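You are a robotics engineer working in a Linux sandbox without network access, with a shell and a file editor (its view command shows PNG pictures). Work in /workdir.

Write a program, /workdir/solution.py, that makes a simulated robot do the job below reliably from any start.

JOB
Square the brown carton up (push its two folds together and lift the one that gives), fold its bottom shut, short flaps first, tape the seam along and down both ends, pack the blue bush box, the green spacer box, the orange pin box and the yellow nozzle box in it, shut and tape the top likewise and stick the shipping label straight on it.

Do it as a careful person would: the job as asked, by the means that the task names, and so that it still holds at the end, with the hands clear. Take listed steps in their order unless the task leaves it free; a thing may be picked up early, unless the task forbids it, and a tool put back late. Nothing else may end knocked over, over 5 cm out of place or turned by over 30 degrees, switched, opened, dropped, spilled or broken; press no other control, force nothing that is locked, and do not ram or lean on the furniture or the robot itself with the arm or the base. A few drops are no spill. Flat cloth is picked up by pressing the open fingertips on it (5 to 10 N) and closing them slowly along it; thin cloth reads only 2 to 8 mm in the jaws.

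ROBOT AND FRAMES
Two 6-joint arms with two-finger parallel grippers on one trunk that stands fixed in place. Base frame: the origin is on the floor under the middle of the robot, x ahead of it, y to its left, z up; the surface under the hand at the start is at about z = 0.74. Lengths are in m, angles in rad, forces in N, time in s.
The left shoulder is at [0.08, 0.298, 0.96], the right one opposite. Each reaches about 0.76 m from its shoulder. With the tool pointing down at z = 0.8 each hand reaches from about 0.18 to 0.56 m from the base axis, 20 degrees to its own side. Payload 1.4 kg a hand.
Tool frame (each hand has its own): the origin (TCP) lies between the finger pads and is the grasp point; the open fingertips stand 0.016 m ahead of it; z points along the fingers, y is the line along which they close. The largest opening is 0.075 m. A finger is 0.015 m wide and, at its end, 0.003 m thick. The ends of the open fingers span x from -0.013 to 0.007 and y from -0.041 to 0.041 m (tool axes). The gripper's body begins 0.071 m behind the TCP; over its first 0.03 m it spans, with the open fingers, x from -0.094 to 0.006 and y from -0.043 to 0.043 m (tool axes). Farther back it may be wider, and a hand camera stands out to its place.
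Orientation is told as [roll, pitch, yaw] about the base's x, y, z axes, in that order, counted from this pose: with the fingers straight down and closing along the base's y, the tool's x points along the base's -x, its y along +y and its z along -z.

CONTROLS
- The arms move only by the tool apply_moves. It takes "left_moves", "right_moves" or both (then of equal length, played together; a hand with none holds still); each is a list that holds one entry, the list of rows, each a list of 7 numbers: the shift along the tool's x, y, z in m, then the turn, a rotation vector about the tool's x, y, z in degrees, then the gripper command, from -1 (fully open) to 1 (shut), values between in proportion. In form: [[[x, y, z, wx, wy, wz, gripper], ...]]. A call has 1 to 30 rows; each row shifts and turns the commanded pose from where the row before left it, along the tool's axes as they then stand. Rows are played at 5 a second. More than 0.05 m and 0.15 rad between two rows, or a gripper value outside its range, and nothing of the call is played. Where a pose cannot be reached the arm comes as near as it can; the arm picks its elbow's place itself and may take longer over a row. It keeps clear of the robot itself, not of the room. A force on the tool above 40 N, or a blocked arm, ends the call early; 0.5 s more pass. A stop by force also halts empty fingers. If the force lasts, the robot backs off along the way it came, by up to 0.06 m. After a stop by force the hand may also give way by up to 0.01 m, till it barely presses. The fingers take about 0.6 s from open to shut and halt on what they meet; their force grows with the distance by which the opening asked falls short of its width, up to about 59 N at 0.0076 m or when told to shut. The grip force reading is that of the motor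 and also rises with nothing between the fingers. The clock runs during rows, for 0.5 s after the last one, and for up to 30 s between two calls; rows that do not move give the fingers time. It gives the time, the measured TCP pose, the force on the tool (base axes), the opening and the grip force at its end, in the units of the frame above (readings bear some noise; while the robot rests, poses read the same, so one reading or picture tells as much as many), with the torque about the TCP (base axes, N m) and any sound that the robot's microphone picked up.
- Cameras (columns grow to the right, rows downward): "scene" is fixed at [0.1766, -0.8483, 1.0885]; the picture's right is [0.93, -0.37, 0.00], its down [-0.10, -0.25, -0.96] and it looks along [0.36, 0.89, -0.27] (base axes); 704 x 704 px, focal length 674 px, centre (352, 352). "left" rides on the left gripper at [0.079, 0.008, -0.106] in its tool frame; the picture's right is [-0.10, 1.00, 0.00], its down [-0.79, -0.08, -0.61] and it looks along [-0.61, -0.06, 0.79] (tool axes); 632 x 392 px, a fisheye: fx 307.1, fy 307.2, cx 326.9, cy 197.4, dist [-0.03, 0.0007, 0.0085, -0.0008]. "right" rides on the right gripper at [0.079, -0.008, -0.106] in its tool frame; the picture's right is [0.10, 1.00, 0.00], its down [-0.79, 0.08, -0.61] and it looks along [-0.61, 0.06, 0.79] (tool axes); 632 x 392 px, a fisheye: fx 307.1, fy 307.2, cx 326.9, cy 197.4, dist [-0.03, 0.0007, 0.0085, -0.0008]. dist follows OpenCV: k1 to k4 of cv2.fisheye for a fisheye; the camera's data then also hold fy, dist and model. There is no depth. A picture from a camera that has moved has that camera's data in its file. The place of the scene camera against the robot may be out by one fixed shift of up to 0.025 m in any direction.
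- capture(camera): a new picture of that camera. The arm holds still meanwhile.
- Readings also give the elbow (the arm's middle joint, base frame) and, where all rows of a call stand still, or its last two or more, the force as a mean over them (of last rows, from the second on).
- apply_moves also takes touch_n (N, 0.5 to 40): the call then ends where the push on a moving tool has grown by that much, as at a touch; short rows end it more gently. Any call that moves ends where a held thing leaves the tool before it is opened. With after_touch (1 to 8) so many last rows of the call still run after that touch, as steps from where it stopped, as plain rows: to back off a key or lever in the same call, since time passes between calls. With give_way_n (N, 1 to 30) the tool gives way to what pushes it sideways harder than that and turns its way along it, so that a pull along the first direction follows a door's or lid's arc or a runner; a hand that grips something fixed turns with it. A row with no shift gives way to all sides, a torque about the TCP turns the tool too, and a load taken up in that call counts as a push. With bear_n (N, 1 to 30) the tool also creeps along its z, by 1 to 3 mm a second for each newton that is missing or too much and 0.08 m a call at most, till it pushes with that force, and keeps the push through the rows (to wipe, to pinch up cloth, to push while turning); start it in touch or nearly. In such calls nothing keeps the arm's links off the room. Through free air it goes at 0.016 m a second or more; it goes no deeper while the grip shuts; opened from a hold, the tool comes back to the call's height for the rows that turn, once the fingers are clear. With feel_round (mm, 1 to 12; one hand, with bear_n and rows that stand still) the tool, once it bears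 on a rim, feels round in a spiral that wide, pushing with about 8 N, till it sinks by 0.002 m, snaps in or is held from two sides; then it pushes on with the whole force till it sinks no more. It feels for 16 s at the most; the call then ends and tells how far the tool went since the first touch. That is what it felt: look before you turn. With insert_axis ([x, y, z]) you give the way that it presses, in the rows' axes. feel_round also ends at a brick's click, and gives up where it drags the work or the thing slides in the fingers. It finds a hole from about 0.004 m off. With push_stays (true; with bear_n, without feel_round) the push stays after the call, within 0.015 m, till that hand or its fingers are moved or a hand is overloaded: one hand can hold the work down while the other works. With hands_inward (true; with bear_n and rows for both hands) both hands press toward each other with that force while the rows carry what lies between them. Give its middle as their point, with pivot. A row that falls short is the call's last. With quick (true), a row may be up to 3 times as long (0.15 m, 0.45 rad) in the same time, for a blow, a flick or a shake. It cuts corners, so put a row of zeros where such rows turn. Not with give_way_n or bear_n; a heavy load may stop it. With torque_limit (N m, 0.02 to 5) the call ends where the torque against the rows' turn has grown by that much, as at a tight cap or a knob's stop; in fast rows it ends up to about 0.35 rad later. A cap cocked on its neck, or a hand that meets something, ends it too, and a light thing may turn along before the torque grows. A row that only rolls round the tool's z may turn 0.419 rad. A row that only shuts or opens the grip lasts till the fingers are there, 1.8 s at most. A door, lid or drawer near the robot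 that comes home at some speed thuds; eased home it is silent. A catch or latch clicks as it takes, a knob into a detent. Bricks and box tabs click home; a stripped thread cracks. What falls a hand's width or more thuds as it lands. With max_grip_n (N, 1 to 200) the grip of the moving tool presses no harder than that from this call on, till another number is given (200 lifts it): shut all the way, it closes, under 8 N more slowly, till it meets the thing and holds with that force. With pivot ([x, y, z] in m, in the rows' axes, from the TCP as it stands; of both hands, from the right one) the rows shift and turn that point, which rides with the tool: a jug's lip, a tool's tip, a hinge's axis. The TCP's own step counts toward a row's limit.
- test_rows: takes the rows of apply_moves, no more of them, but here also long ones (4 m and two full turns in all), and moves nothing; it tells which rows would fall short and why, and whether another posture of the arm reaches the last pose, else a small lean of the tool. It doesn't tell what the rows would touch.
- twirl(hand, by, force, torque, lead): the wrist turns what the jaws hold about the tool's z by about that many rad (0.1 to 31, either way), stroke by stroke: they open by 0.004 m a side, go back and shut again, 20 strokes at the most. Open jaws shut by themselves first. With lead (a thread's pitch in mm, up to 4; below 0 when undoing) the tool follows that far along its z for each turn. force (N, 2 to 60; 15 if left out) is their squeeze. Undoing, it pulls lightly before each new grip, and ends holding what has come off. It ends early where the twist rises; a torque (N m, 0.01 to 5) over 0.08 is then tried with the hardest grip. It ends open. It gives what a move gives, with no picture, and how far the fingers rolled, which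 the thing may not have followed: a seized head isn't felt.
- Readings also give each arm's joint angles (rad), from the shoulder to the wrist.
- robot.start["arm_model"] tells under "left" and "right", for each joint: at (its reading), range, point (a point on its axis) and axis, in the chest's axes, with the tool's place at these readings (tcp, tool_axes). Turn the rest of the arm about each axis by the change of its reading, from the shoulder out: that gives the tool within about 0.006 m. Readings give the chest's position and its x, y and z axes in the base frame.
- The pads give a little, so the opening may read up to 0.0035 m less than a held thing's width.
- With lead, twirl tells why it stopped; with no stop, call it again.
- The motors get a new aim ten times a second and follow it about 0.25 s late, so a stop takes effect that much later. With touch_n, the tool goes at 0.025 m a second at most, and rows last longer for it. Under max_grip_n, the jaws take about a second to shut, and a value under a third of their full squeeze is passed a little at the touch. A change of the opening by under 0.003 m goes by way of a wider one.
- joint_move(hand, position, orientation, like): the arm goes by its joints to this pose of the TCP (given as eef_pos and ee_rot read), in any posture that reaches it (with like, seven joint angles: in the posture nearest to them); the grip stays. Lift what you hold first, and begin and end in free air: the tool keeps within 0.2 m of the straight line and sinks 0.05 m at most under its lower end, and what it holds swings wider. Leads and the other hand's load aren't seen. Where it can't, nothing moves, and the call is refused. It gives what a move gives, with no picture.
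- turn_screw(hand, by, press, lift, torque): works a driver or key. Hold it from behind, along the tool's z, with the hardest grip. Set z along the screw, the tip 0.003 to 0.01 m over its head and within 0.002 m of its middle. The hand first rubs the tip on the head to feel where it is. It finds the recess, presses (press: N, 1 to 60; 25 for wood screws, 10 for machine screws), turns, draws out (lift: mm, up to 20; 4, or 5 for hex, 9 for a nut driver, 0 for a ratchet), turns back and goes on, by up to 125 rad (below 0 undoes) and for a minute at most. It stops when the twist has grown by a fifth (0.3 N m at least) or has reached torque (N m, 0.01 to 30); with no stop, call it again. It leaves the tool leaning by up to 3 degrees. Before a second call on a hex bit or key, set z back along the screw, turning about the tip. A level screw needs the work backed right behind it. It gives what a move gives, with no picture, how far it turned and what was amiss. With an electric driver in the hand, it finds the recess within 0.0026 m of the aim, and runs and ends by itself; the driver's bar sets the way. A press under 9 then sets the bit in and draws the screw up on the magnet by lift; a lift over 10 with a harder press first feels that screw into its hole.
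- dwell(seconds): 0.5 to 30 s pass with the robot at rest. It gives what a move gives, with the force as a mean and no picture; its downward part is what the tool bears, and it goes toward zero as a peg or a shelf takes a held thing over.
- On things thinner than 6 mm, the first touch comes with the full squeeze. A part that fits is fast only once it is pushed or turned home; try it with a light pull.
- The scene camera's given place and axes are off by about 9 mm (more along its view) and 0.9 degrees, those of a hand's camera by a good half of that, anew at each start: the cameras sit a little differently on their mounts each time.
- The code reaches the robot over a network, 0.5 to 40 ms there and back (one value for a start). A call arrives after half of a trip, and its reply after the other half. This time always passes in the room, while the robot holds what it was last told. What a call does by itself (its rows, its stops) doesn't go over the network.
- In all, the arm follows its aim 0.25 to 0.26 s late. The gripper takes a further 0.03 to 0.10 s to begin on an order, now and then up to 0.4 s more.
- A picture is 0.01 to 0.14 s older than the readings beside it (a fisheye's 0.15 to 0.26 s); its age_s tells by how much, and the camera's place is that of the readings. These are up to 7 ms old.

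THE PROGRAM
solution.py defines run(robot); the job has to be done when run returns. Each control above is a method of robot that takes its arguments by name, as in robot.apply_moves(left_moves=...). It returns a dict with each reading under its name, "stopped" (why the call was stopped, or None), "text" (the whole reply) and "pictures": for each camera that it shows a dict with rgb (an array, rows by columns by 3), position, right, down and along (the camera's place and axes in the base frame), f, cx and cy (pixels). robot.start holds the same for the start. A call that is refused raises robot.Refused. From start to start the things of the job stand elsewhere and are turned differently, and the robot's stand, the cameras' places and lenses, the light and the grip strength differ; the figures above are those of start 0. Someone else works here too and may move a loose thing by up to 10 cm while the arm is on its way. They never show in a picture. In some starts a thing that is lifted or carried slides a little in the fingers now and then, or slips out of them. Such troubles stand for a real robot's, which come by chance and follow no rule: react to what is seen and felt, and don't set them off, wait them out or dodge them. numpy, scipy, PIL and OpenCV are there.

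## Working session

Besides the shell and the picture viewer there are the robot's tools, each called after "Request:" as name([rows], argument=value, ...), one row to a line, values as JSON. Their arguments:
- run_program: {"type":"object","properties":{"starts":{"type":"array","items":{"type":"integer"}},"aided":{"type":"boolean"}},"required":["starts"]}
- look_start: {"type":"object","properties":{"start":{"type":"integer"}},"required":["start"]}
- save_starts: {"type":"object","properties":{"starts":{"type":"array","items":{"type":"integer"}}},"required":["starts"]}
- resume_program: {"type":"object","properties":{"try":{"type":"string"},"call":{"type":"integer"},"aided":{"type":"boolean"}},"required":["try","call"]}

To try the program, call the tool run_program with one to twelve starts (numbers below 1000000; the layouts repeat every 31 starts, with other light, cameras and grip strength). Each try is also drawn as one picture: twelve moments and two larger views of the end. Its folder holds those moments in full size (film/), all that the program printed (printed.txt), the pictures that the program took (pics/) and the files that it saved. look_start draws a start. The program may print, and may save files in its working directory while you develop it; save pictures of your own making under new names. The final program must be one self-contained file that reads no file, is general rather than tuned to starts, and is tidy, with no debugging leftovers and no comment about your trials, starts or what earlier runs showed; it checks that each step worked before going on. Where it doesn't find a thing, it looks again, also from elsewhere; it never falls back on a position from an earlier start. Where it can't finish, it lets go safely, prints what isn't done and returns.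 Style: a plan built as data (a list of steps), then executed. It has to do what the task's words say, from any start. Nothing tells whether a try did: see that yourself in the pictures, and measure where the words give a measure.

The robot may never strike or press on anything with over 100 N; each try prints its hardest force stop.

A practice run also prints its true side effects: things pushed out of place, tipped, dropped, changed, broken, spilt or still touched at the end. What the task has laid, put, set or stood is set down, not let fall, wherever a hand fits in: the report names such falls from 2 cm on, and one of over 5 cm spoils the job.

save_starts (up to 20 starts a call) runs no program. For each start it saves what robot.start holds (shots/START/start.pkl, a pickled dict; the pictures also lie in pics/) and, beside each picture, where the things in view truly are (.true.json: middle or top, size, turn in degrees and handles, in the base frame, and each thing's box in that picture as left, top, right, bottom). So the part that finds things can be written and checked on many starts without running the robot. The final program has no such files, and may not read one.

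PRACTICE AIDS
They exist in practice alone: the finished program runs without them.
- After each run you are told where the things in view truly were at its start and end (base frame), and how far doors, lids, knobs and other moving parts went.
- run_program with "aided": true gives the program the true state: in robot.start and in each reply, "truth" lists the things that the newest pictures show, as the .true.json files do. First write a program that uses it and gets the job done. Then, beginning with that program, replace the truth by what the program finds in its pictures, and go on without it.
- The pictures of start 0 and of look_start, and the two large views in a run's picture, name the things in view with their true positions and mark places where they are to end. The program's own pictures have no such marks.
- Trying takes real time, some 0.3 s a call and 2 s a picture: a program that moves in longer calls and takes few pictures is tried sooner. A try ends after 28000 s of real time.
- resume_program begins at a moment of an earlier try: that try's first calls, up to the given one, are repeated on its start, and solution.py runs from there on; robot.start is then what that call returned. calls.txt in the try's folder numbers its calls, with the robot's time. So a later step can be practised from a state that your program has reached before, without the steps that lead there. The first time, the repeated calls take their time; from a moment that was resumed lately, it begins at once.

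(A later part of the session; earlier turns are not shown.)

```bash
cd /workdir && cat src/g_job.py src/h_boxes.py src/l_pack.py src/z_plan.py
```

```text
# Place, yaw, lean and roll of the left and the right hand for each pair of survey pictures.
SURVEY = (((0.27, 0.26, 1.0, 0, 0, 0), (0.27, -0.14, 1.0, 0, 0, 0)),
          ((0.29, 0.07, 1.0, -10, 0, 0), (0.32, -0.51, 1.0, 0, 5, 0)),
          ((0.42, 0.2, 0.98, -75, 0, 0), (0.42, -0.32, 0.98, 75, 0, 0)),
          ((0.5, 0.1, 0.96, -25, 20, 0), (0.5, -0.2, 0.96, 15, 20, 0)),
          ((0.36, 0.0, 0.94, 60, 10, 0), (0.38, -0.3, 0.94, -70, 10, 0)),
          ((0.4, 0.12, 0.95, -10, 10, -35), (0.4, -0.28, 0.95, 0, 10, 35)))


def resting(hand):
    return Pose((0.27, 0.33 * SIDE[hand], 1.02), hanging(-15 * SIDE[hand], 15))


def steepest(profile, first):
    """Where a profile, sampled from `first` on, rises most."""
    return first + CELL * (np.argmax(np.convolve(profile, np.repeat((1, -1), 8), "valid")) + 7.5)


class Job:
    """The robot with what it knows; moves it through free air and finds things."""

    def __init__(self, robot):
        self.arms = Arms(robot)
        self.sight = Sight(self.arms)
        self.bench = Bench()
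        self.loads = dict.fromkeys(HANDS)

    def balls(self, hand, pose):
        balls = arm_balls(hand, pose, round(max(self.arms.gap[hand], self.arms.width(hand)), 3))
        return balls if self.loads[hand] is None else np.vstack([balls, carried(pose, self.loads[hand])])

    def route(self, hand, goal):
        """The poses by way of which the hand gets to the goal with most room."""
        obstacles, other = self.bench.obstacles(), HANDS[hand == "left"]
        other_arm = self.balls(other, self.arms.aim(other))

        def room(q):
            pose = arm_pose(hand, q)
            balls = self.balls(hand, pose)
            own = min(body_gap(hand, pose, part) for part in (gripper_balls(0.0), self.loads[hand]) if part is not None)
            return np.array([thing.clearance(balls) for thing in obstacles] + [ball_gap(balls, other_arm) - 0.01, own])

        def lifted(pose, up, back):
            return reachable_angles(hand, pose.moved(up * EZ - back * turn(EZ, bearing(hand, pose.p)) @ EX))

        ways = ((0, 0), (0.06, 0), (0.13, 0.02), (0.05, 0.09), (0.22, 0.05), (0.16, 0.14), (0.32, 0.1))
        stops = [lifted(pose, *way) for pose in (self.arms.aim(hand), goal) for way in ways]
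        first, last = 0, len(ways)
        at_ends = [room(stops[first]), room(stops[last])]

        @lru_cache(maxsize=None)
        def lack(a, b):
            worst = 0.0
            for q in np.linspace(stops[a], stops[b], 2 + int(np.abs(stops[a] - stops[b]).max() / 0.07)):
                wanted = [np.minimum(rooms - 0.002 + 0.05 * np.abs(q - stops[end]).max(), 0.025)
                          for rooms, end in zip(at_ends, (first, last))]
                worst = max(worst, np.max(np.minimum(*wanted) - room(q)))
            return worst

        best = None
        for a, b in sorted(product(range(last), range(last, 2 * last)), key=sum):
            short = max(lack(first, a), lack(a, b), lack(b, last))
            if best is None or short < best[0] - 0.001:
                best = (short, a, b)
            if short < 0.001:
                break
        return [arm_pose(hand, stops[i]) for i in best[1:] if i not in (first, last)] + [goal]

    def travel(self, hand, goal, gap=None):
        """Move through free air; after a knock, rise and try again. Ends early where a load slips out."""
        arms = self.arms
        for _ in range(3):
            legs = [{hand: pose} for pose in self.route(hand, goal)]
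            if gap is not None:
                legs[-1][hand + "_gap"] = gap
            if not arms.swing(*legs) or arms.lag(hand, goal) < 0.015 or self.has_lost(hand):
                return
            arms.go(hand, arms.aim(hand).moved(vec(-0.01, 0.02 * SIDE[hand], 0.05)), speed=0.1)
        raise Failed(f"the {hand} arm is held up on its way")

    def travel_both(self, goals, gaps):
        """Move one hand after the other, first the one that is more in the other's way."""
        def room(hand):
            other = HANDS[hand == "left"]
            return min(ball_gap(self.balls(hand, goals[hand]), self.balls(other, self.arms.aim(other))), 0.08)

        order = sorted(HANDS, key=room, reverse=True)
        if room(order[0]) < 0.025:
            self.travel(order[1], resting(order[1]))
        for h in order:
            self.travel(h, goals[h], gaps[h] if isinstance(gaps, dict) else gaps)

    def has_lost(self, hand):
        return self.loads[hand] is not None and self.arms.width(hand) < 0.012

    def go_and_see(self, hand, target, distance, elsewhere=False):
        """Bring the hand to where its camera has a good view of the target."""
        now, other = self.arms.aim(hand).p, HANDS[hand == "left"]
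        obstacles, other_arm = self.bench.obstacles(), self.balls(other, self.arms.aim(other))
        choices = []
        for radius, aside, z in product((0.2, 0.28, 0.36, 0.44), (0, 20, -20, 40, -40, 60, -60), (-0.04, 0.03, 0.1)):
            place = shoulder(hand) + turn(EZ, bearing(hand, target) + aside) @ vec(radius, 0, z)
            pose, poor = watching(hand, target, place)
            poor += 3 * abs(np.linalg.norm(pose @ CAMERA - target) - distance) + 2 * max(0, 0.05 - SIDE[hand] * place[1])
            choices.append((poor - z + elsewhere * (np.linalg.norm(place - now) < 0.11), pose))
        for _, pose in sorted(choices, key=lambda choice: choice[0]):
            balls = self.balls(hand, pose)
            if min(thing.clearance(balls) for thing in obstacles) > 0.03 and ball_gap(balls, other_arm) > 0.05:
                return self.travel(hand, pose)
        return None

    def pattern(self, name, floor=TABLE):
        """What to search for: layers, the shape to fit, the yaws to try and the least score."""
        if name in BOXES:
            form = (name, self.bench.sizes[name], self.bench.label_up[name], floor)
            return box_layers(*form), partial(box_shape, *form), range(0, 180, 12), 0.25
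        return {"flat": (flat_layers(), flat_shape, range(-60, 61, 5), 0.4),
                "gun": (gun_layers(), gun_shape, range(-180, 180, 6), 0.25),
                "feeder": (feeder_layers(), feeder_shape, range(-90, 91, 8), 0.2)}[name]

    def spot(self, name, views, near=None, within=0.13):
        """The thing's shape as the views show it, or None."""
        layers, shape_at, yaws, least = self.pattern(name, TABLE if near is None else near.p[2])
        region = WORKTOP
        if near is not None:
            shape = shape_at((*near.p[:2], near.yaw))
            self.sight.fit(views, [shape], (20, 10, 5, 3))
            if shape.agreement > 0.7:
                return shape
            region = grown(np.repeat(near.p[:2], 2), within + 1.42 * max(np.abs(layer[3]).max() for layer in layers))
            region = (max(region[0], self.bench.edge - 0.01), *region[1:])
        values, score = search([v for v in views if v.name in HANDS], layers, region, yaws)
        shape = shape_at(values)
        self.sight.fit(views, [shape])
        return shape if score > least and shape.agreement > 0.35 else None

    def find(self, name, hand, near):
        """Where the thing is: looks from where the hand stands, then from further back."""
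        views = []
        for distance in (None, 0.28, 0.34, 0.4):
            if distance:
                self.go_and_see(hand, near.p, distance, elsewhere=True)
            views += self.sight.look(hand)
            shape = self.spot(name, views[-1:], near) or (distance and self.spot(name, views))
            if shape:
                return placed(*shape.values, near.p[2])
        raise Failed(f"the {name} {'box ' * (name in BOXES)}is not to be seen")


def survey(job):
    """Look the table over, learn how the cameras and joints are off, and find everything."""
    arms, sight, bench = job.arms, job.sight, job.bench
    views = []
    for pair in SURVEY:
        poses = {h: Pose(p[:3], turn(EX, p[5]) @ hanging(*p[3:5])) for h, p in zip(HANDS, pair)}
        arms.swing({**poses, "left_gap": OPENING, "right_gap": OPENING})
        views += sight.look(*HANDS)
    arms.swing({h: resting(h) for h in HANDS})
    scene, fingers = sight.look("scene"), [finger_shape(h) for h in HANDS]
    sight.fit(views, fingers, (30, 15, 6, 3), learn=True)
    values, _ = search(views, flat_layers(), WORKTOP, range(-60, 61, 5))
    sight.fit(views + scene, fingers + [flat_shape(values)], (30, 15, 8, 4), learn=True)
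    for view in views + scene:
        sight.hide_arms(view)
    shapes = {name: job.spot(name, views) for name in ("flat", "gun", "feeder", *BOXES)}
    for hand, y in (("left", 0.3), ("left", 0.05), ("right", -0.55), ("right", -0.25)):
        if not all(shapes.values()):
            arms.swing({hand: watching(hand, vec(0.6, y, TABLE), vec(0.4, y, 1.02))[0]})
            views += sight.look(hand)
            arms.swing({hand: resting(hand)})
            shapes = {name: shape or job.spot(name, views[-1:]) or job.spot(name, views) for name, shape in shapes.items()}
    if not all(shapes.values()):
        raise Failed("not found: " + ", ".join(name for name in shapes if not shapes[name]))
    sight.fit(views + scene, fingers + list(shapes.values()), (8, 4, 3), learn=True)
    bench.flat, bench.feeder = shapes["flat"].place, shapes["feeder"].place
    bench.gun = bench.gun_home = shapes["gun"].place
    bench.boxes = {name: shapes[name].place for name in BOXES}
    bench.carton = flat_block(bench.flat)
    bench.bin = placed(*search(views, bin_layers(), WORKTOP, range(-20, 21, 10))[0])
    bench.edge = steepest(evidence(views, "white", level_grid((0.15, 0.45, -0.6, 0.3), TABLE)).mean(0), 0.15)
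    strip = level_grid((bench.edge + 0.01, bench.edge + 0.15, 0.25, 0.65), TABLE)
    bench.end = steepest(-evidence(views, "white", strip).mean(1), 0.25)
    bench.choose_places()


BOX_GRIP = 25


def box_balls(size):
    """Balls that fill a box, about the middle of its underside."""
    radius = min(size[1:]) / 2
    x, y = size[0] / 2 - 0.7 * radius, size[1] / 2 - 0.7 * radius
    return np.array([(a * x, b * y, radius, radius) for a in (-1, 0, 1) for b in (-1, 1)])


def holds_box(job, hand, name):
    return -0.007 < job.arms.width(hand) - job.bench.sizes[name][1] < 0.011


def spot_tumbled(job, name, views, near):
    """The shape of a box that may lie on any of its sides, or None."""
    bench, (a, b, c) = job.bench, BOXES[name]
    found = []
    for form in (((a, b, c), True), ((a, b, c), False), ((a, c, b), False), ((b, c, a), False)):
        bench.sizes[name], bench.label_up[name] = form
        shape = job.spot(name, views, near, 0.25)
        found.append((shape.agreement + 0.05 * form[1] if shape else 0, form, shape))
    agreement, (bench.sizes[name], bench.label_up[name]), shape = max(found, key=lambda entry: entry[0])
    return shape if agreement > 0.5 else None


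def find_fallen(job, hand, name, last_held):
    """Look for a box that has slipped out of the fingers."""
    near, views = placed(*last_held[:2], 0), []
    for count, distance in enumerate((0.28, 0.28, 0.36, 0.42)):
        job.go_and_see(hand, near.p, distance, elsewhere=count > 0)
        views += job.sight.look(hand)
        shape = count and spot_tumbled(job, name, views, near)
        if shape:
            job.bench.boxes[name] = shape.place
            return
    raise Failed(f"the {name} box has slipped out and is not to be seen")


def take_box(job, hand, name, grasp):
    """Grip and lift the box; False where it has been moved meanwhile or does not stay in the fingers."""
    arms, bench = job.arms, job.bench
    pose, gap, hold = grasp
    planned = bench.boxes[name]
    job.travel(hand, backed_off(pose, 0.07), gap)
    seen = job.find(name, hand, planned)
    bench.boxes[name] = seen = placed(*seen.p[:2], planned.yaw + wrap(seen.yaw - planned.yaw, 180), seen.p[2])
    shift, angle = planned.apart(seen)
    if shift > 0.012 or angle > 0.14 or arms.aim(hand).apart(pose)[0] > 0.08:
        return False
    pose = seen @ planned.inv() @ pose
    if not arms.go(hand, backed_off(pose, 0.04), pose, speed=0.1):
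        arms.play([{hand + "_gap": 0.0}], max_grip_n=BOX_GRIP)
    if holds_box(job, hand, name):
        arms.go(hand, pose.moved(0.012 * EZ), backed_off(pose, 0.03).moved(0.012 * EZ), speed=0.1)
    if not holds_box(job, hand, name):
        arms.play([{hand + "_gap": gap, "rows": 3}, {hand: backed_off(pose, 0.07)}])
        return False
    job.loads[hand] = carried(hold.inv(), box_balls(bench.sizes[name]))
    del bench.boxes[name]
    return True


def set_box(job, hand, name, way):
    """Carry the held box through the given poses to its place and let go; False where it slips out."""
    arms, bench = job.arms, job.bench
    moves = (partial(job.travel, hand, way[0]),
             partial(arms.go, hand, *way[1:-1], way[-1].moved(0.016 * EZ), speed=0.1),
             partial(arms.go, hand, way[-1].moved(-0.004 * EZ), touch_n=10))
    for move in moves:
        if holds_box(job, hand, name):
            move()
    arrived = holds_box(job, hand, name)
    job.loads[hand] = None
    arms.play([{hand + "_gap": bench.sizes[name][1] + 0.014, "rows": 3}] + [{hand: pose} for pose in way[-2::-1]] * arrived,
              speed=0.12, max_grip_n=200)
    return arrived


def shift_a_box(job, names):
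    """Move one of the named boxes to a better place; False where there is no way to."""
    bench = job.bench
    routes = ((hand, name, bench.route_for(name, hand)) for hand, name in product(HANDS, names))
    hand, name, route = next((found for found in routes if found[2]), (None, None, None))
    if not route:
        return False
    grasp, place = route
    job.travel(HANDS[hand == "left"], resting(HANDS[hand == "left"]))
    if take_box(job, hand, name, grasp):
        if set_box(job, hand, name, [backed_off(place @ grasp[2], d) for d in (0.055, 0)]):
            bench.boxes[name] = place
        else:
            find_fallen(job, hand, name, job.arms.pose(hand).p)
    return True


def make_room(job):
    """Set aside the boxes that lie where the carton needs room, or where they could not be taken later."""
    bench = job.bench
    for _ in range(16):
        if not shift_a_box(job, [name for name, place in bench.boxes.items()
                                 if bench.in_the_way(name, place) or not bench.handy(name, place)]):
            break
    if any(bench.in_the_way(name, place, -0.01) for name, place in bench.boxes.items()):
        raise Failed("there is no way to clear the boxes away from the carton")


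FLOOR = TABLE + 0.008
# Side and box underneath: two stacks in the far half leave room to crease the near flap inward.
STACKS = {"blue": (-1, None), "green": (1, None), "orange": (-1, "blue"), "yellow": (1, "green")}


def way_into_carton(bench, name, hold):
    """The hand's way down to the box's place in the carton, leaning over as far as its reach demands."""
    side, below = STACKS[name]
    carton, tip = bench.standing, hold @ TIP
    place = placed(*(carton @ vec(0.066, 0.035 * side, 0))[:2], carton.yaw, FLOOR + (bench.sizes[below][2] if below else 0))
    way = []
    for lift in np.linspace(carton.p[2] + FLAP + 0.04 - place.p[2], 0, 6):
        poses = [place @ fingertip(tip + lift * EZ, turn(EX, 5 * side) @ turn(EY, -more) @ hold.R) for more in range(0, 40, 2)]
        way.append(max(poses, key=lambda pose: min(joint_room("left", pose), 0.1)))
    return way


def is_inside(job, name):
    """Look down into the carton: whether the box's colour shows within its opening."""
    carton = job.bench.standing
    job.travel("left", watching("left", carton @ vec(0.03, 0, -0.06), carton @ vec(-0.03, 0.01, 0.15))[0], OPENING)
    view, = job.sight.look("left")
    opening = view.paint([carton @ rectangle(*box_area((LONG, SHORT)))])
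    return np.sum(opening & view.mask(name) & ~view.hidden) > 150


def pack(job, name):
    bench = job.bench
    for _ in range(8):
        job.travel("right", watching("right", bench.standing.p, bench.standing @ vec(0, -0.2, 0.18))[0], OPENING)
        grasp = next(bench.grasps("left", name, bench.boxes[name], PACKING_WAYS, bench.obstacles(name)), None)
        if not grasp:
            if not shift_a_box(job, [name]) and not shift_a_box(job, list(bench.boxes)):
                break
        elif take_box(job, "left", name, grasp):
            job.travel("left", way_into_carton(bench, name, grasp[2])[0])
            if holds_box(job, "left", name):
                find_carton(job, free=("right",))
            set_box(job, "left", name, way_into_carton(bench, name, grasp[2]))
            last_held = job.arms.pose("left").p
            if is_inside(job, name):
                return
            find_fallen(job, "left", name, last_held)
    raise Failed(f"the {name} box cannot be packed")


PLAN = [
    ("look the table over", survey),
    ("make room for the carton", make_room),
    ("square the carton up", square_up),
    ("stand it bottom up", stand_bottom_up),
    ("bring it to the working place", steer),
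    ("fold the bottom shut", fold_flaps),
    ("tape the bottom", tape_seam),
    ("turn the carton over", turn_over),
    ("bring it to the working place again", steer),
    ("pack the blue bush box", pack, "blue"),
    ("pack the green spacer box", pack, "green"),
    ("pack the orange pin box", pack, "orange"),
    ("pack the yellow nozzle box", pack, "yellow"),
    ("fold the top shut", fold_flaps),
    ("tape the top", tape_seam),
    ("put the tape gun back", return_gun),
    ("stick the label on", stick_label),
    ("take the hands clear", stand_clear),
]


def run(robot):
    job = Job(robot)
    for number, (_, step, *details) in enumerate(PLAN):
        try:
            step(job, *details)
        except (Failed, robot.Refused) as trouble:
            print(f"Stopped: {trouble}.")
            print("Not done: " + "; ".join(title for title, *_ in PLAN[number:]) + ".")
            with suppress(Failed, robot.Refused):
                stand_clear(job)
            return
    print("Done.")
```

```bash
cd /workdir && cat src/i_carton.py src/j_flaps.py
```

```text
OPEN, SHUT = (0, 0, 0, 0), (90, 90, 90, 90)
# How the carton rests: its turn, the height of its middle and the angles of its two sets of flaps.
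ON_ITS_SIDE = (np.column_stack([EY, -EZ, -EX]), HALF_SHORT - 0.001, OPEN, OPEN)
CROSSWISE = (turn(EZ, -90), HALF_TUBE, OPEN, OPEN)
BOTTOM_UP = (np.eye(3), HALF_TUBE, SHUT, OPEN)
ON_ITS_END = (turn(EY, 90), HALF_LONG, SHUT, OPEN)
UPRIGHT = (np.eye(3), HALF_SHUT, OPEN, SHUT)


def first_good(rated, enough):
    """Of (rating, choice) pairs the first that is rated well enough, else the best."""
    best = (-np.inf, None)
    for pair in rated:
        best = pair if pair[0] > best[0] else best
        if best[0] >= enough:
            break
    return best


def best_of(hand, choices, track, obstacles=(), gap=0.0, enough=0.03):
    """The margin and the first choice whose track leaves the hand enough of it, else the one that leaves most."""
    return first_good(((min(margin(hand, pose, gap, obstacles) for pose in track(choice)), choice) for choice in choices), enough)


def look_round(job, target, step_back, free=HANDS):
    """Pictures from all cameras, after the free hands have stepped back so many times."""
    for h in free * (step_back > 0):
        job.go_and_see(h, target, 0.36, elsewhere=step_back > 1)
    return job.sight.look(*HANDS, "scene")


def find_flat(job):
    bench = job.bench
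    for step_back in range(3):
        shape = job.spot("flat", look_round(job, bench.flat.p, step_back), None if step_back else bench.flat)
        if shape and shape.agreement > 0.6 and np.all(shape.doubt < (0.003, 0.003, 1)):
            bench.flat, bench.carton = shape.place, flat_block(shape.place)
            return
    raise Failed("the flat carton is not to be seen")


def fit_carton(job, views, guess, *form, **spreads):
    """The carton's shape in the views; tries further guesses where the first one does not fit."""
    guesses = [(0, 0, 0)] + [(r * cos(a), r * sin(a), 0) for r in (0.045, 0.09) for a in range(0, 360, 60)]
    best = None
    for change in guesses[:1] + [(0, 0, 20), (0, 0, -20)] + guesses[1:]:
        shape = carton_shape(vec(*guess.p[:2], guess.yaw) + change, *form, **spreads)
        job.sight.fit(views, [shape], (40, 20, 10, 5, 3))
        if best is None or shape.agreement > best.agreement:
            best = shape
        if best.agreement > 0.7:
            break
    return best if best.agreement > 0.5 else None


def locate_carton(job, guess, form, step_back=0, free=HANDS, views=None, **spreads):
    """The shape of the carton, taken to be in the given form; None where nothing like it is seen."""
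    for step_back in range(step_back, 3):
        if step_back or not views:
            views = look_round(job, vec(*guess.p[:2], TABLE + form[1] + 0.02), step_back, free)
        shape = fit_carton(job, views, guess, *form, **spreads)
        if shape and np.all(shape.doubt[:3] < (0.003, 0.003, 1.5)):
            job.bench.carton = block_round(shape)
            return shape
    return None


def find_carton(job, upper=None, **looking):
    """Find the standing carton and the angles of its upper flaps, which are expected as last seen or as given."""
    bench = job.bench
    lower, height = (SHUT, HALF_SHUT) if bench.bottom_down else (OPEN, HALF_TUBE)
    upper = bench.flaps if upper is None else upper
    spread = 5 if upper is SHUT else np.where(np.abs(upper) < 12, 5, 20)
    shape = locate_carton(job, bench.standing, (np.eye(3), height, upper, lower), flap_spread=spread, **looking)
    if not shape:
        raise Failed("the carton does not stand as it should")
    bench.standing, bench.shear, bench.flaps = shape.place.moved((height + HINGE) * EZ), shape.values[3], shape.values[4:8]


def find_resting(job, guess, form, **looking):
    return locate_carton(job, guess, form, shear=6 * (form[2] == OPEN), shear_spread=20 if form[2] == OPEN else 5, **looking)


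def slide_flat(job):
    """With a fingertip of each hand on it, slide the flat carton to where both can reach its folds."""
    arms, bench = job.arms, job.bench
    goal = flat_of(bench.squaring)

    def on_flat(hand, place, lean, z=0.01):
        point = place @ vec(-0.02, 0.12 * SIDE[hand], z)
        return fingertip(point, place.R @ hanging(bearing(hand, goal.p) - goal.toward(bench.flat, 0.5).yaw, lean))

    for _ in range(5):
        start = bench.flat
        if np.all(np.less(start.apart(goal), (0.02, 0.09))):
            return
        leans = {h: best_of(h, range(10, 61, 10), lambda lean: [on_flat(h, p, lean, 0.05) for p in (start, goal)],
                            bench.fixtures())[1] for h in HANDS}
        job.travel_both({h: on_flat(h, start, leans[h], 0.07) for h in HANDS}, 0.0)
        find_flat(job)
        if start.apart(bench.flat)[0] < 0.02:
            way = [bench.flat.toward(goal, share) for share in np.linspace(0, 1, 6)]
            arms.play([{h: on_flat(h, way[0], leans[h]) for h in HANDS}]
                      + [{h: loaded(h, on_flat(h, place, leans[h], 0.007), -4 * EZ) for h in HANDS} for place in way[:1] + way]
                      + [{h: on_flat(h, goal, leans[h], z) for h in HANDS} for z in (0.01, 0.09)], speed=0.09)
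            bench.flat = goal
            find_flat(job)
    raise Failed("the flat carton does not slide to its place")


def squeezing(tube, angle, force, off=-0.004, up=0.0, **pace):
    """The leg in which both hands push the folds together with the walls at `angle`."""
    along = tube.R @ turn(EX, -0.42 * angle) @ EY
    leg = {h: loaded(h, cradle(h, tube, angle, off, up), -SIDE[h] * force * along) for h in HANDS}
    return {**leg, **{h + "_gap": cradle_gap(h, angle) for h in HANDS}, **pace}


def pop_open(job, force):
    """Push the folds together and lift the one that gives; where it does not, lay the carton down again."""
    arms = job.arms
    leg = partial(squeezing, tube_of(job.bench.flat))
    stopped = arms.play([leg(0, 0, 0.007, -0.004), leg(0, 0, up=-0.004, rows=3), leg(0, 6, up=-0.003, rows=2),
                         leg(4, 11, rows=2), leg(7, force, rows=3), leg(14, force - 1, rows=3), leg(22, force - 3, rows=3),
                         leg(32, force - 6, -0.002, rows=4), leg(43, 9, 0), leg(55, 6, 0)], speed=0.08)
    span = np.linalg.norm(arms.pose("left") @ TIP - arms.pose("right") @ (TIP - arms.width("right") / 2 * EY))
    if not stopped and span < 0.385 and sum(arms.lag(h, arms.aim(h)) for h in HANDS) > 0.014:
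        return True
    arms.play([leg(32, 0, 0.004), leg(14, 0, 0), leg(0, 0, 0.004, 0.003), leg(0, 0, 0.01, 0.06)], speed=0.08)
    return False


def raise_walls(job, tube):
    arms = job.arms
    legs = [squeezing(tube, angle, force, 0.002) for angle, force in ((68, 4), (80, 3), (88, 2))]
    away = [{"left": cradle("left", tube, 90, off, up)} for off, up in ((0.006, 0.01), (0.012, 0.06), (0.05, 0.14))]
    arms.play(legs + away, speed=0.1)
    job.bench.carton = Block(tube, (-HALF_TUBE, HALF_TUBE, -HALF_LONG, HALF_LONG, 0, 2 * HALF_SHORT))


def fold_past_square(job, tube):
    """Fold the opened carton well past square, so that it springs back no further than that; returns its shape."""
    job.travel("left", resting("left"))
    over = [{"right": loaded("right", cradle("right", tube, angle), -3 * EZ)} for angle in (100, 112, 124, 132)]
    back = [{"right": cradle("right", tube, *way)} for way in ((120,), (105,), (90,), (78, 0.008, 0.01), (70, 0.02, 0.06))]
    job.arms.play(over + [{**over[-1], "rows": 20}] + back, speed=0.1)
    return find_resting(job, tube, ON_ITS_SIDE, step_back=1)


def square_again(job, shape):
    """Fold the lying carton past square once more."""
    angle = 90 - shape.values[3]
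    tube = shape.place @ Pose(HALF_SHORT * cos(angle) * EY)
    job.travel("right", cradle("right", tube, angle, 0.02, 0.05), cradle_gap("right", angle))
    job.arms.go("right", cradle("right", tube, angle, 0.004), *(cradle("right", tube, a) for a in np.linspace(angle, 90, 3)), speed=0.08)
    return fold_past_square(job, tube)


def square_up(job):
    bench = job.bench
    for force in (18, 20, 23, 26):
        slide_flat(job)
        job.travel_both({h: cradle(h, tube_of(bench.flat), 0, 0.007, 0.05) for h in HANDS}, CRADLE_GAP)
        planned = bench.flat
        find_flat(job)
        if planned.apart(bench.flat)[0] < 0.02 and pop_open(job, force):
            raise_walls(job, tube_of(bench.flat))
            if fold_past_square(job, tube_of(bench.flat)):
                bench.flat = None
                return
        find_flat(job)
    raise Failed("the carton does not open")


def rolling(shape, start, end, obstacles):
    """The margin left and the hands' poses as they close in on the carton, roll it a quarter turn and leave it."""
    corners = start.inv() @ shape.build(shape.values)
    half = HALF_LONG if np.ptp(corners[:, 1]) > HALF_LONG + HALF_SHORT else HALF_SHORT
    way = [(start, 0, 0.022), (start, 0, 0)]
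    for share in np.linspace(0, 1, 7):
        place = start.toward(end, share)
        place.p[2] = TABLE + 0.018 - np.min(corners @ turn(EY, 90 * share)[2])
        way.append((place, 90 * share, 0))
    way += [(end, 90, 0), (end, 90, 0.022)]

    def track(hand, style):
        slant, pitch, share = style
        return [clamp(hand, place, half + off, pitch - share * rolled, slant) for place, rolled, off in way]

    best = {h: best_of(h, CLAMP_STYLES[h], partial(track, h), obstacles, CLAMP_GAPS[h], 0.015) for h in HANDS}
    return min(room for room, _ in best.values()), (end, {h: track(h, best[h][1]) for h in HANDS})


def roll(arms, tracks):
    free = [dict(zip(tracks, poses)) for poses in zip(*tracks.values())]
    held = [{h: loaded(h, leg[h], 9 * SIDE[h] * unit(leg["right"] @ TIP - leg["left"] @ TIP)) for h in HANDS} for leg in free[1:-1]]
    legs = [free[1], {**held[0], "rows": 3}, *held[1:-1], {**held[-1], "speed": 0.04}, *free[-2:]]
    if arms.play(legs, speed=0.1, spin=25):
        apart = 0.025 * unit(arms.pose("left").p - arms.pose("right").p)
        arms.play([{h: arms.pose(h).moved(SIDE[h] * apart) for h in HANDS}], speed=0.03)


def tip_over(job, before, after, grip, goal):
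    """Roll the carton a quarter turn away, about the left hand's fingertips, and set it down near the goal.

    `grip` is where the hands clamp it, from its middle. Returns its shape."""
    bench = job.bench
    obstacles, shape = bench.obstacles("carton"), find_resting(job, bench.carton.pose, before)

    def gripped(shape):
        return shape.place @ Pose(grip + vec(0, -grip[2] * sin(shape.values[3]) * (before is ON_ITS_SIDE), before[1]))

    for _ in range(6):
        if shape and before is ON_ITS_SIDE and shape.values[3] > 14:
            shape = square_again(job, shape)
        if not shape:
            break
        start = gripped(shape)
        ends = (goal.moved(aside * EY).turned(EZ, yaw) @ Pose(turn(EY, 90) @ grip + after[1] * EZ)
                for aside in (0, -0.035, -0.07) for yaw in (0, 10, -10))
        end, tracks = first_good((rolling(shape, start, end, obstacles) for end in ends), 0.011)[1]
        job.travel_both({h: tracks[h][0] for h in HANDS}, CLAMP_GAPS)
        shape = find_resting(job, shape.place, before)
        if shape and np.all(np.less(start.apart(gripped(shape)), (0.01, 0.05))):
            roll(job.arms, {h: [gripped(shape) @ start.inv() @ pose if i < 3 else pose for i, pose in enumerate(tracks[h])]
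                            for h in HANDS})
            place = end @ Pose(-turn(EY, 90) @ grip - after[1] * EZ)
            bench.carton = block_round(carton_shape((*place.p[:2], place.yaw), *after))
            views = look_round(job, end.p, 1)
            fits = [fit_carton(job, views, place, *form, shear_spread=20) for form in (after, before)]
            turned = bool(fits[0]) and (not fits[1] or fits[0].agreement > fits[1].agreement)
            shape = find_resting(job, place, after if turned else before, views=views)
            if shape and turned:
                return shape
    raise Failed("the carton cannot be turned")


def stand_bottom_up(job):
    bench = job.bench
    goal = placed(bench.work.p[0] + 0.01, (bench.carton.pose.p[1] + bench.work.p[1]) / 2, -12)
    shape = tip_over(job, ON_ITS_SIDE, CROSSWISE, 0.02 * EZ, goal)
    bench.stand(shape.place.turned(EZ, -90).moved((HALF_TUBE + HINGE) * EZ), OPEN)


def turn_over(job):
    """Roll the carton onto its far end, and on from there onto its taped bottom."""
    bench, (x, y, _) = job.bench, job.bench.work.p
    tip_over(job, BOTTOM_UP, ON_ITS_END, 0.005 * EZ, placed(x + 0.025, y, -22))
    shape = tip_over(job, ON_ITS_END, UPRIGHT, -0.025 * EX, placed(x, y, -25))
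    bench.bottom_down = True
    bench.stand(shape.place.moved((HALF_SHUT + HINGE) * EZ), OPEN)


HOLD = (-0.098, 82)
CREASING = ((-0.063, -0.018, 22), (-0.073, -0.035, 18), (-0.085, -0.048, 13), (-0.096, -0.053, 8))


def pinch(carton, along, lean, angle=0.0, side=1):
    """The fingers on the top edge of a long flap (side 1: the left one) that is folded in by `angle`."""
    pose = Pose((along, side * (HALF_SHORT - BOARD / 2), 0.076), hanging(0, lean))
    return carton @ pose.turned(EX, side * angle, (0, side * SHORT / 2, BOARD))


def flap_contact(angle, radius):
    """How far inward of its hinge and above it a fingertip lies on the outside of a flap."""
    return radius * sin(angle) - 0.0065 * cos(angle), radius * cos(angle) + 0.004 * sin(angle)


def on_short_flap(carton, hand, angle, shear=0.0):
    """The left hand on the near short flap or the right on the far one, so that their pushes lessen the shear."""
    inward, z = flap_contact(angle, 0.059)
    axes = hanging(0, 30) if hand == "left" else turn(EY, np.interp(angle, (20, 70), (0, 6))) @ hanging(85, 31)
    y = -0.012 - SIDE[hand] * (0.0015 * shear + np.interp(angle, (12, 36), (0.007, 0.002)))
    return carton @ fingertip(vec(SIDE[hand] * (inward - LONG / 2), y, z), axes)


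def on_right_flap(carton, angle):
    inward, z = flap_contact(angle, np.interp(angle, (45, 90), (0.064, 0.055)))
    return carton @ fingertip(vec(-0.02, inward - SHORT / 2, BOARD + z), turn(EX, 45) @ hanging(0, 10))


def straddle(carton, z=0.009, y=0.0):
    """The open left hand astride the near end of the seam."""
    return carton @ fingertip(vec(-0.09, y, z), hanging(0, np.interp(carton.p[2], (0.84, 0.92), (35, 55))))


def take_flap(job, along, lean, side=1):
    """Pinch a long flap with the left hand."""
    arms, bench = job.arms, job.bench
    for _ in range(4):
        planned = bench.standing
        job.travel("left", pinch(planned, along, lean, 0, side).moved(0.05 * EZ), 0.045)
        find_carton(job)
        if planned.apart(bench.standing)[0] < 0.02:
            pose = pinch(bench.standing, along, lean, bench.flaps[2 + side], side)
            arms.play([{"left": pose.moved(0.04 * EZ)}, {"left": pose}, {"left_gap": 0.0, "rows": 4}], speed=0.1)
            if 0.001 < arms.width("left") < 0.007:
                return
            arms.play([{"left_gap": 0.045, "rows": 3}, {"left": pose.moved(0.05 * EZ)}])
    raise Failed("the carton's flap cannot be pinched")


def steer(job):
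    """Lead the open carton by a flap to where it is worked on."""
    arms, bench = job.arms, job.bench
    for _ in range(5):
        start = bench.standing
        goal = placed(*bench.work.p[:2], bench.work.yaw, start.p[2])
        if np.all(np.less(start.apart(goal), (0.015, 0.09))):
            return

        def track(grip):
            return [pinch(bench.standing.toward(goal, share), *grip[:2], 0, grip[2]) for share in np.linspace(0, 1, 7)]

        grips = [(along, lean, side) for side in (1, -1) for along in (-0.04, -0.075) for lean in (25, 40, 55, 10)]
        grip = best_of("left", grips, lambda g: [pose.moved(0.02 * EZ) for pose in track(g)], bench.fixtures(), enough=0.015)[1]
        job.travel("right", resting("right"))
        take_flap(job, *grip)
        way = track(grip)
        arms.play([{"left": pose} for pose in way] + [{"left_gap": 0.045, "rows": 3}, {"left": way[-1].moved(0.05 * EZ)}],
                  speed=0.1, spin=30)
        bench.stand(goal, bench.flaps)
        find_carton(job)
    raise Failed("the carton cannot be brought to its place")


def fold_short_flaps(job):
    """Fold both at once, so that the pushes balance; where the carton slides from under the fingers, begin anew."""
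    arms, bench = job.arms, job.bench
    for _ in range(6):
        steer(job)
        planned, first = bench.standing, min(bench.flaps[::2]) - 25
        job.travel_both({h: on_short_flap(planned, h, first).moved(0.05 * EZ) for h in HANDS}, 0.0)
        find_carton(job)
        if planned.apart(bench.standing)[0] > 0.015:
            continue
        carton = bench.standing
        legs = [{h: on_short_flap(carton, h, angle, bench.shear) for h in HANDS}
                for angle in (first, *np.arange(96, first + 15, -12)[::-1])]
        trouble = arms.follow(legs, speed=0.08)
        find_carton(job, (90, 0, 90, 0), free=())
        if not trouble and carton.apart(bench.standing)[0] < 0.014 and min(bench.flaps[::2]) > 78:
            return
        arms.play([{h: arms.pose(h).moved(0.12 * EZ) for h in HANDS}], speed=0.1)
        find_carton(job, (45, 0, 45, 0))
    raise Failed("the short flaps do not fold")


def crease_near_flap(job):
    """Bend the near flap right in, so that it stays down, while the right hand holds the far one."""
    arms, carton = job.arms, job.bench.standing
    down = [{"left": carton @ fingertip(vec(along, 0.005, z), hanging(0, lean))} for along, z, lean in CREASING]
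    arms.follow(down + [{**down[-1], "rows": 30}], 5.0, speed=0.08)
    arms.play(down[::-1] + [{"left": on_short_flap(carton, "left", 96).moved(carton.R @ vec(-0.015, 0.02, 0.11))}], speed=0.1)


def fold_long_flaps(job):
    """Trap the short flaps under the left one and fold the right one, then the left; the left hand stays on both."""
    arms, bench = job.arms, job.bench
    arms.go("left", pinch(bench.standing, *HOLD).moved(0.045 * EZ), gap=0.045)
    find_carton(job, (95, 0, 90, 0), free=())
    if min(bench.flaps[::2]) < 78:
        raise Failed("the short flaps do not stay down")
    carton = bench.standing
    hold, push = partial(pinch, carton, *HOLD), partial(on_right_flap, carton)
    arms.play([{"left": hold().moved(0.04 * EZ)}, {"left": hold()}, {"left_gap": 0.0, "rows": 4}], speed=0.1)
    arms.follow([{"left": hold(angle)} for angle in (10, 20, 28, 28)], speed=0.1)
    out = arms.pose("right").moved(0.115 * EZ)
    arms.go("right", out, push(-30).moved(0.06 * EZ), push(-25), speed=0.12)
    arms.follow([{"left": hold(angle)} for angle in (38, 48, 56)], speed=0.1)
    arms.follow([{"left": hold(np.interp(angle, (20, 50), (56, 34))), "right": push(angle)}
                 for angle in (0, 10, 20, 30, 45, 60, 75, 90)], speed=0.08)
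    arms.go("right", loaded("right", push(92), -10 * EZ))
    arms.play([{"left": hold(30)}, {"left_gap": 0.03, "rows": 2}, {"left": hold(30).ahead(-0.04).moved(0.01 * EZ)},
               {"left": straddle(carton, 0.125, 0.03)}, {"left_gap": OPENING, "rows": 2}], speed=0.1)
    contacts = [flap_contact(angle, 0.05) for angle in (10, 30, 45, 58, 68, 76, 82, 85, 86)]
    arms.follow([{"left": straddle(carton, BOARD + z, 0.049 - inward)} for inward, z in contacts], speed=0.1)
    arms.bear("left", straddle(carton), -14 * EZ)
    arms.go("right", push(90), push(90).moved(carton.R @ vec(0, -0.04, 0.06)))
    bench.stand(carton, SHUT)
    find_carton(job, SHUT, step_back=1, free=("right",))


def fold_flaps(job):
    fold_short_flaps(job)
    crease_near_flap(job)
    fold_long_flaps(job)
```

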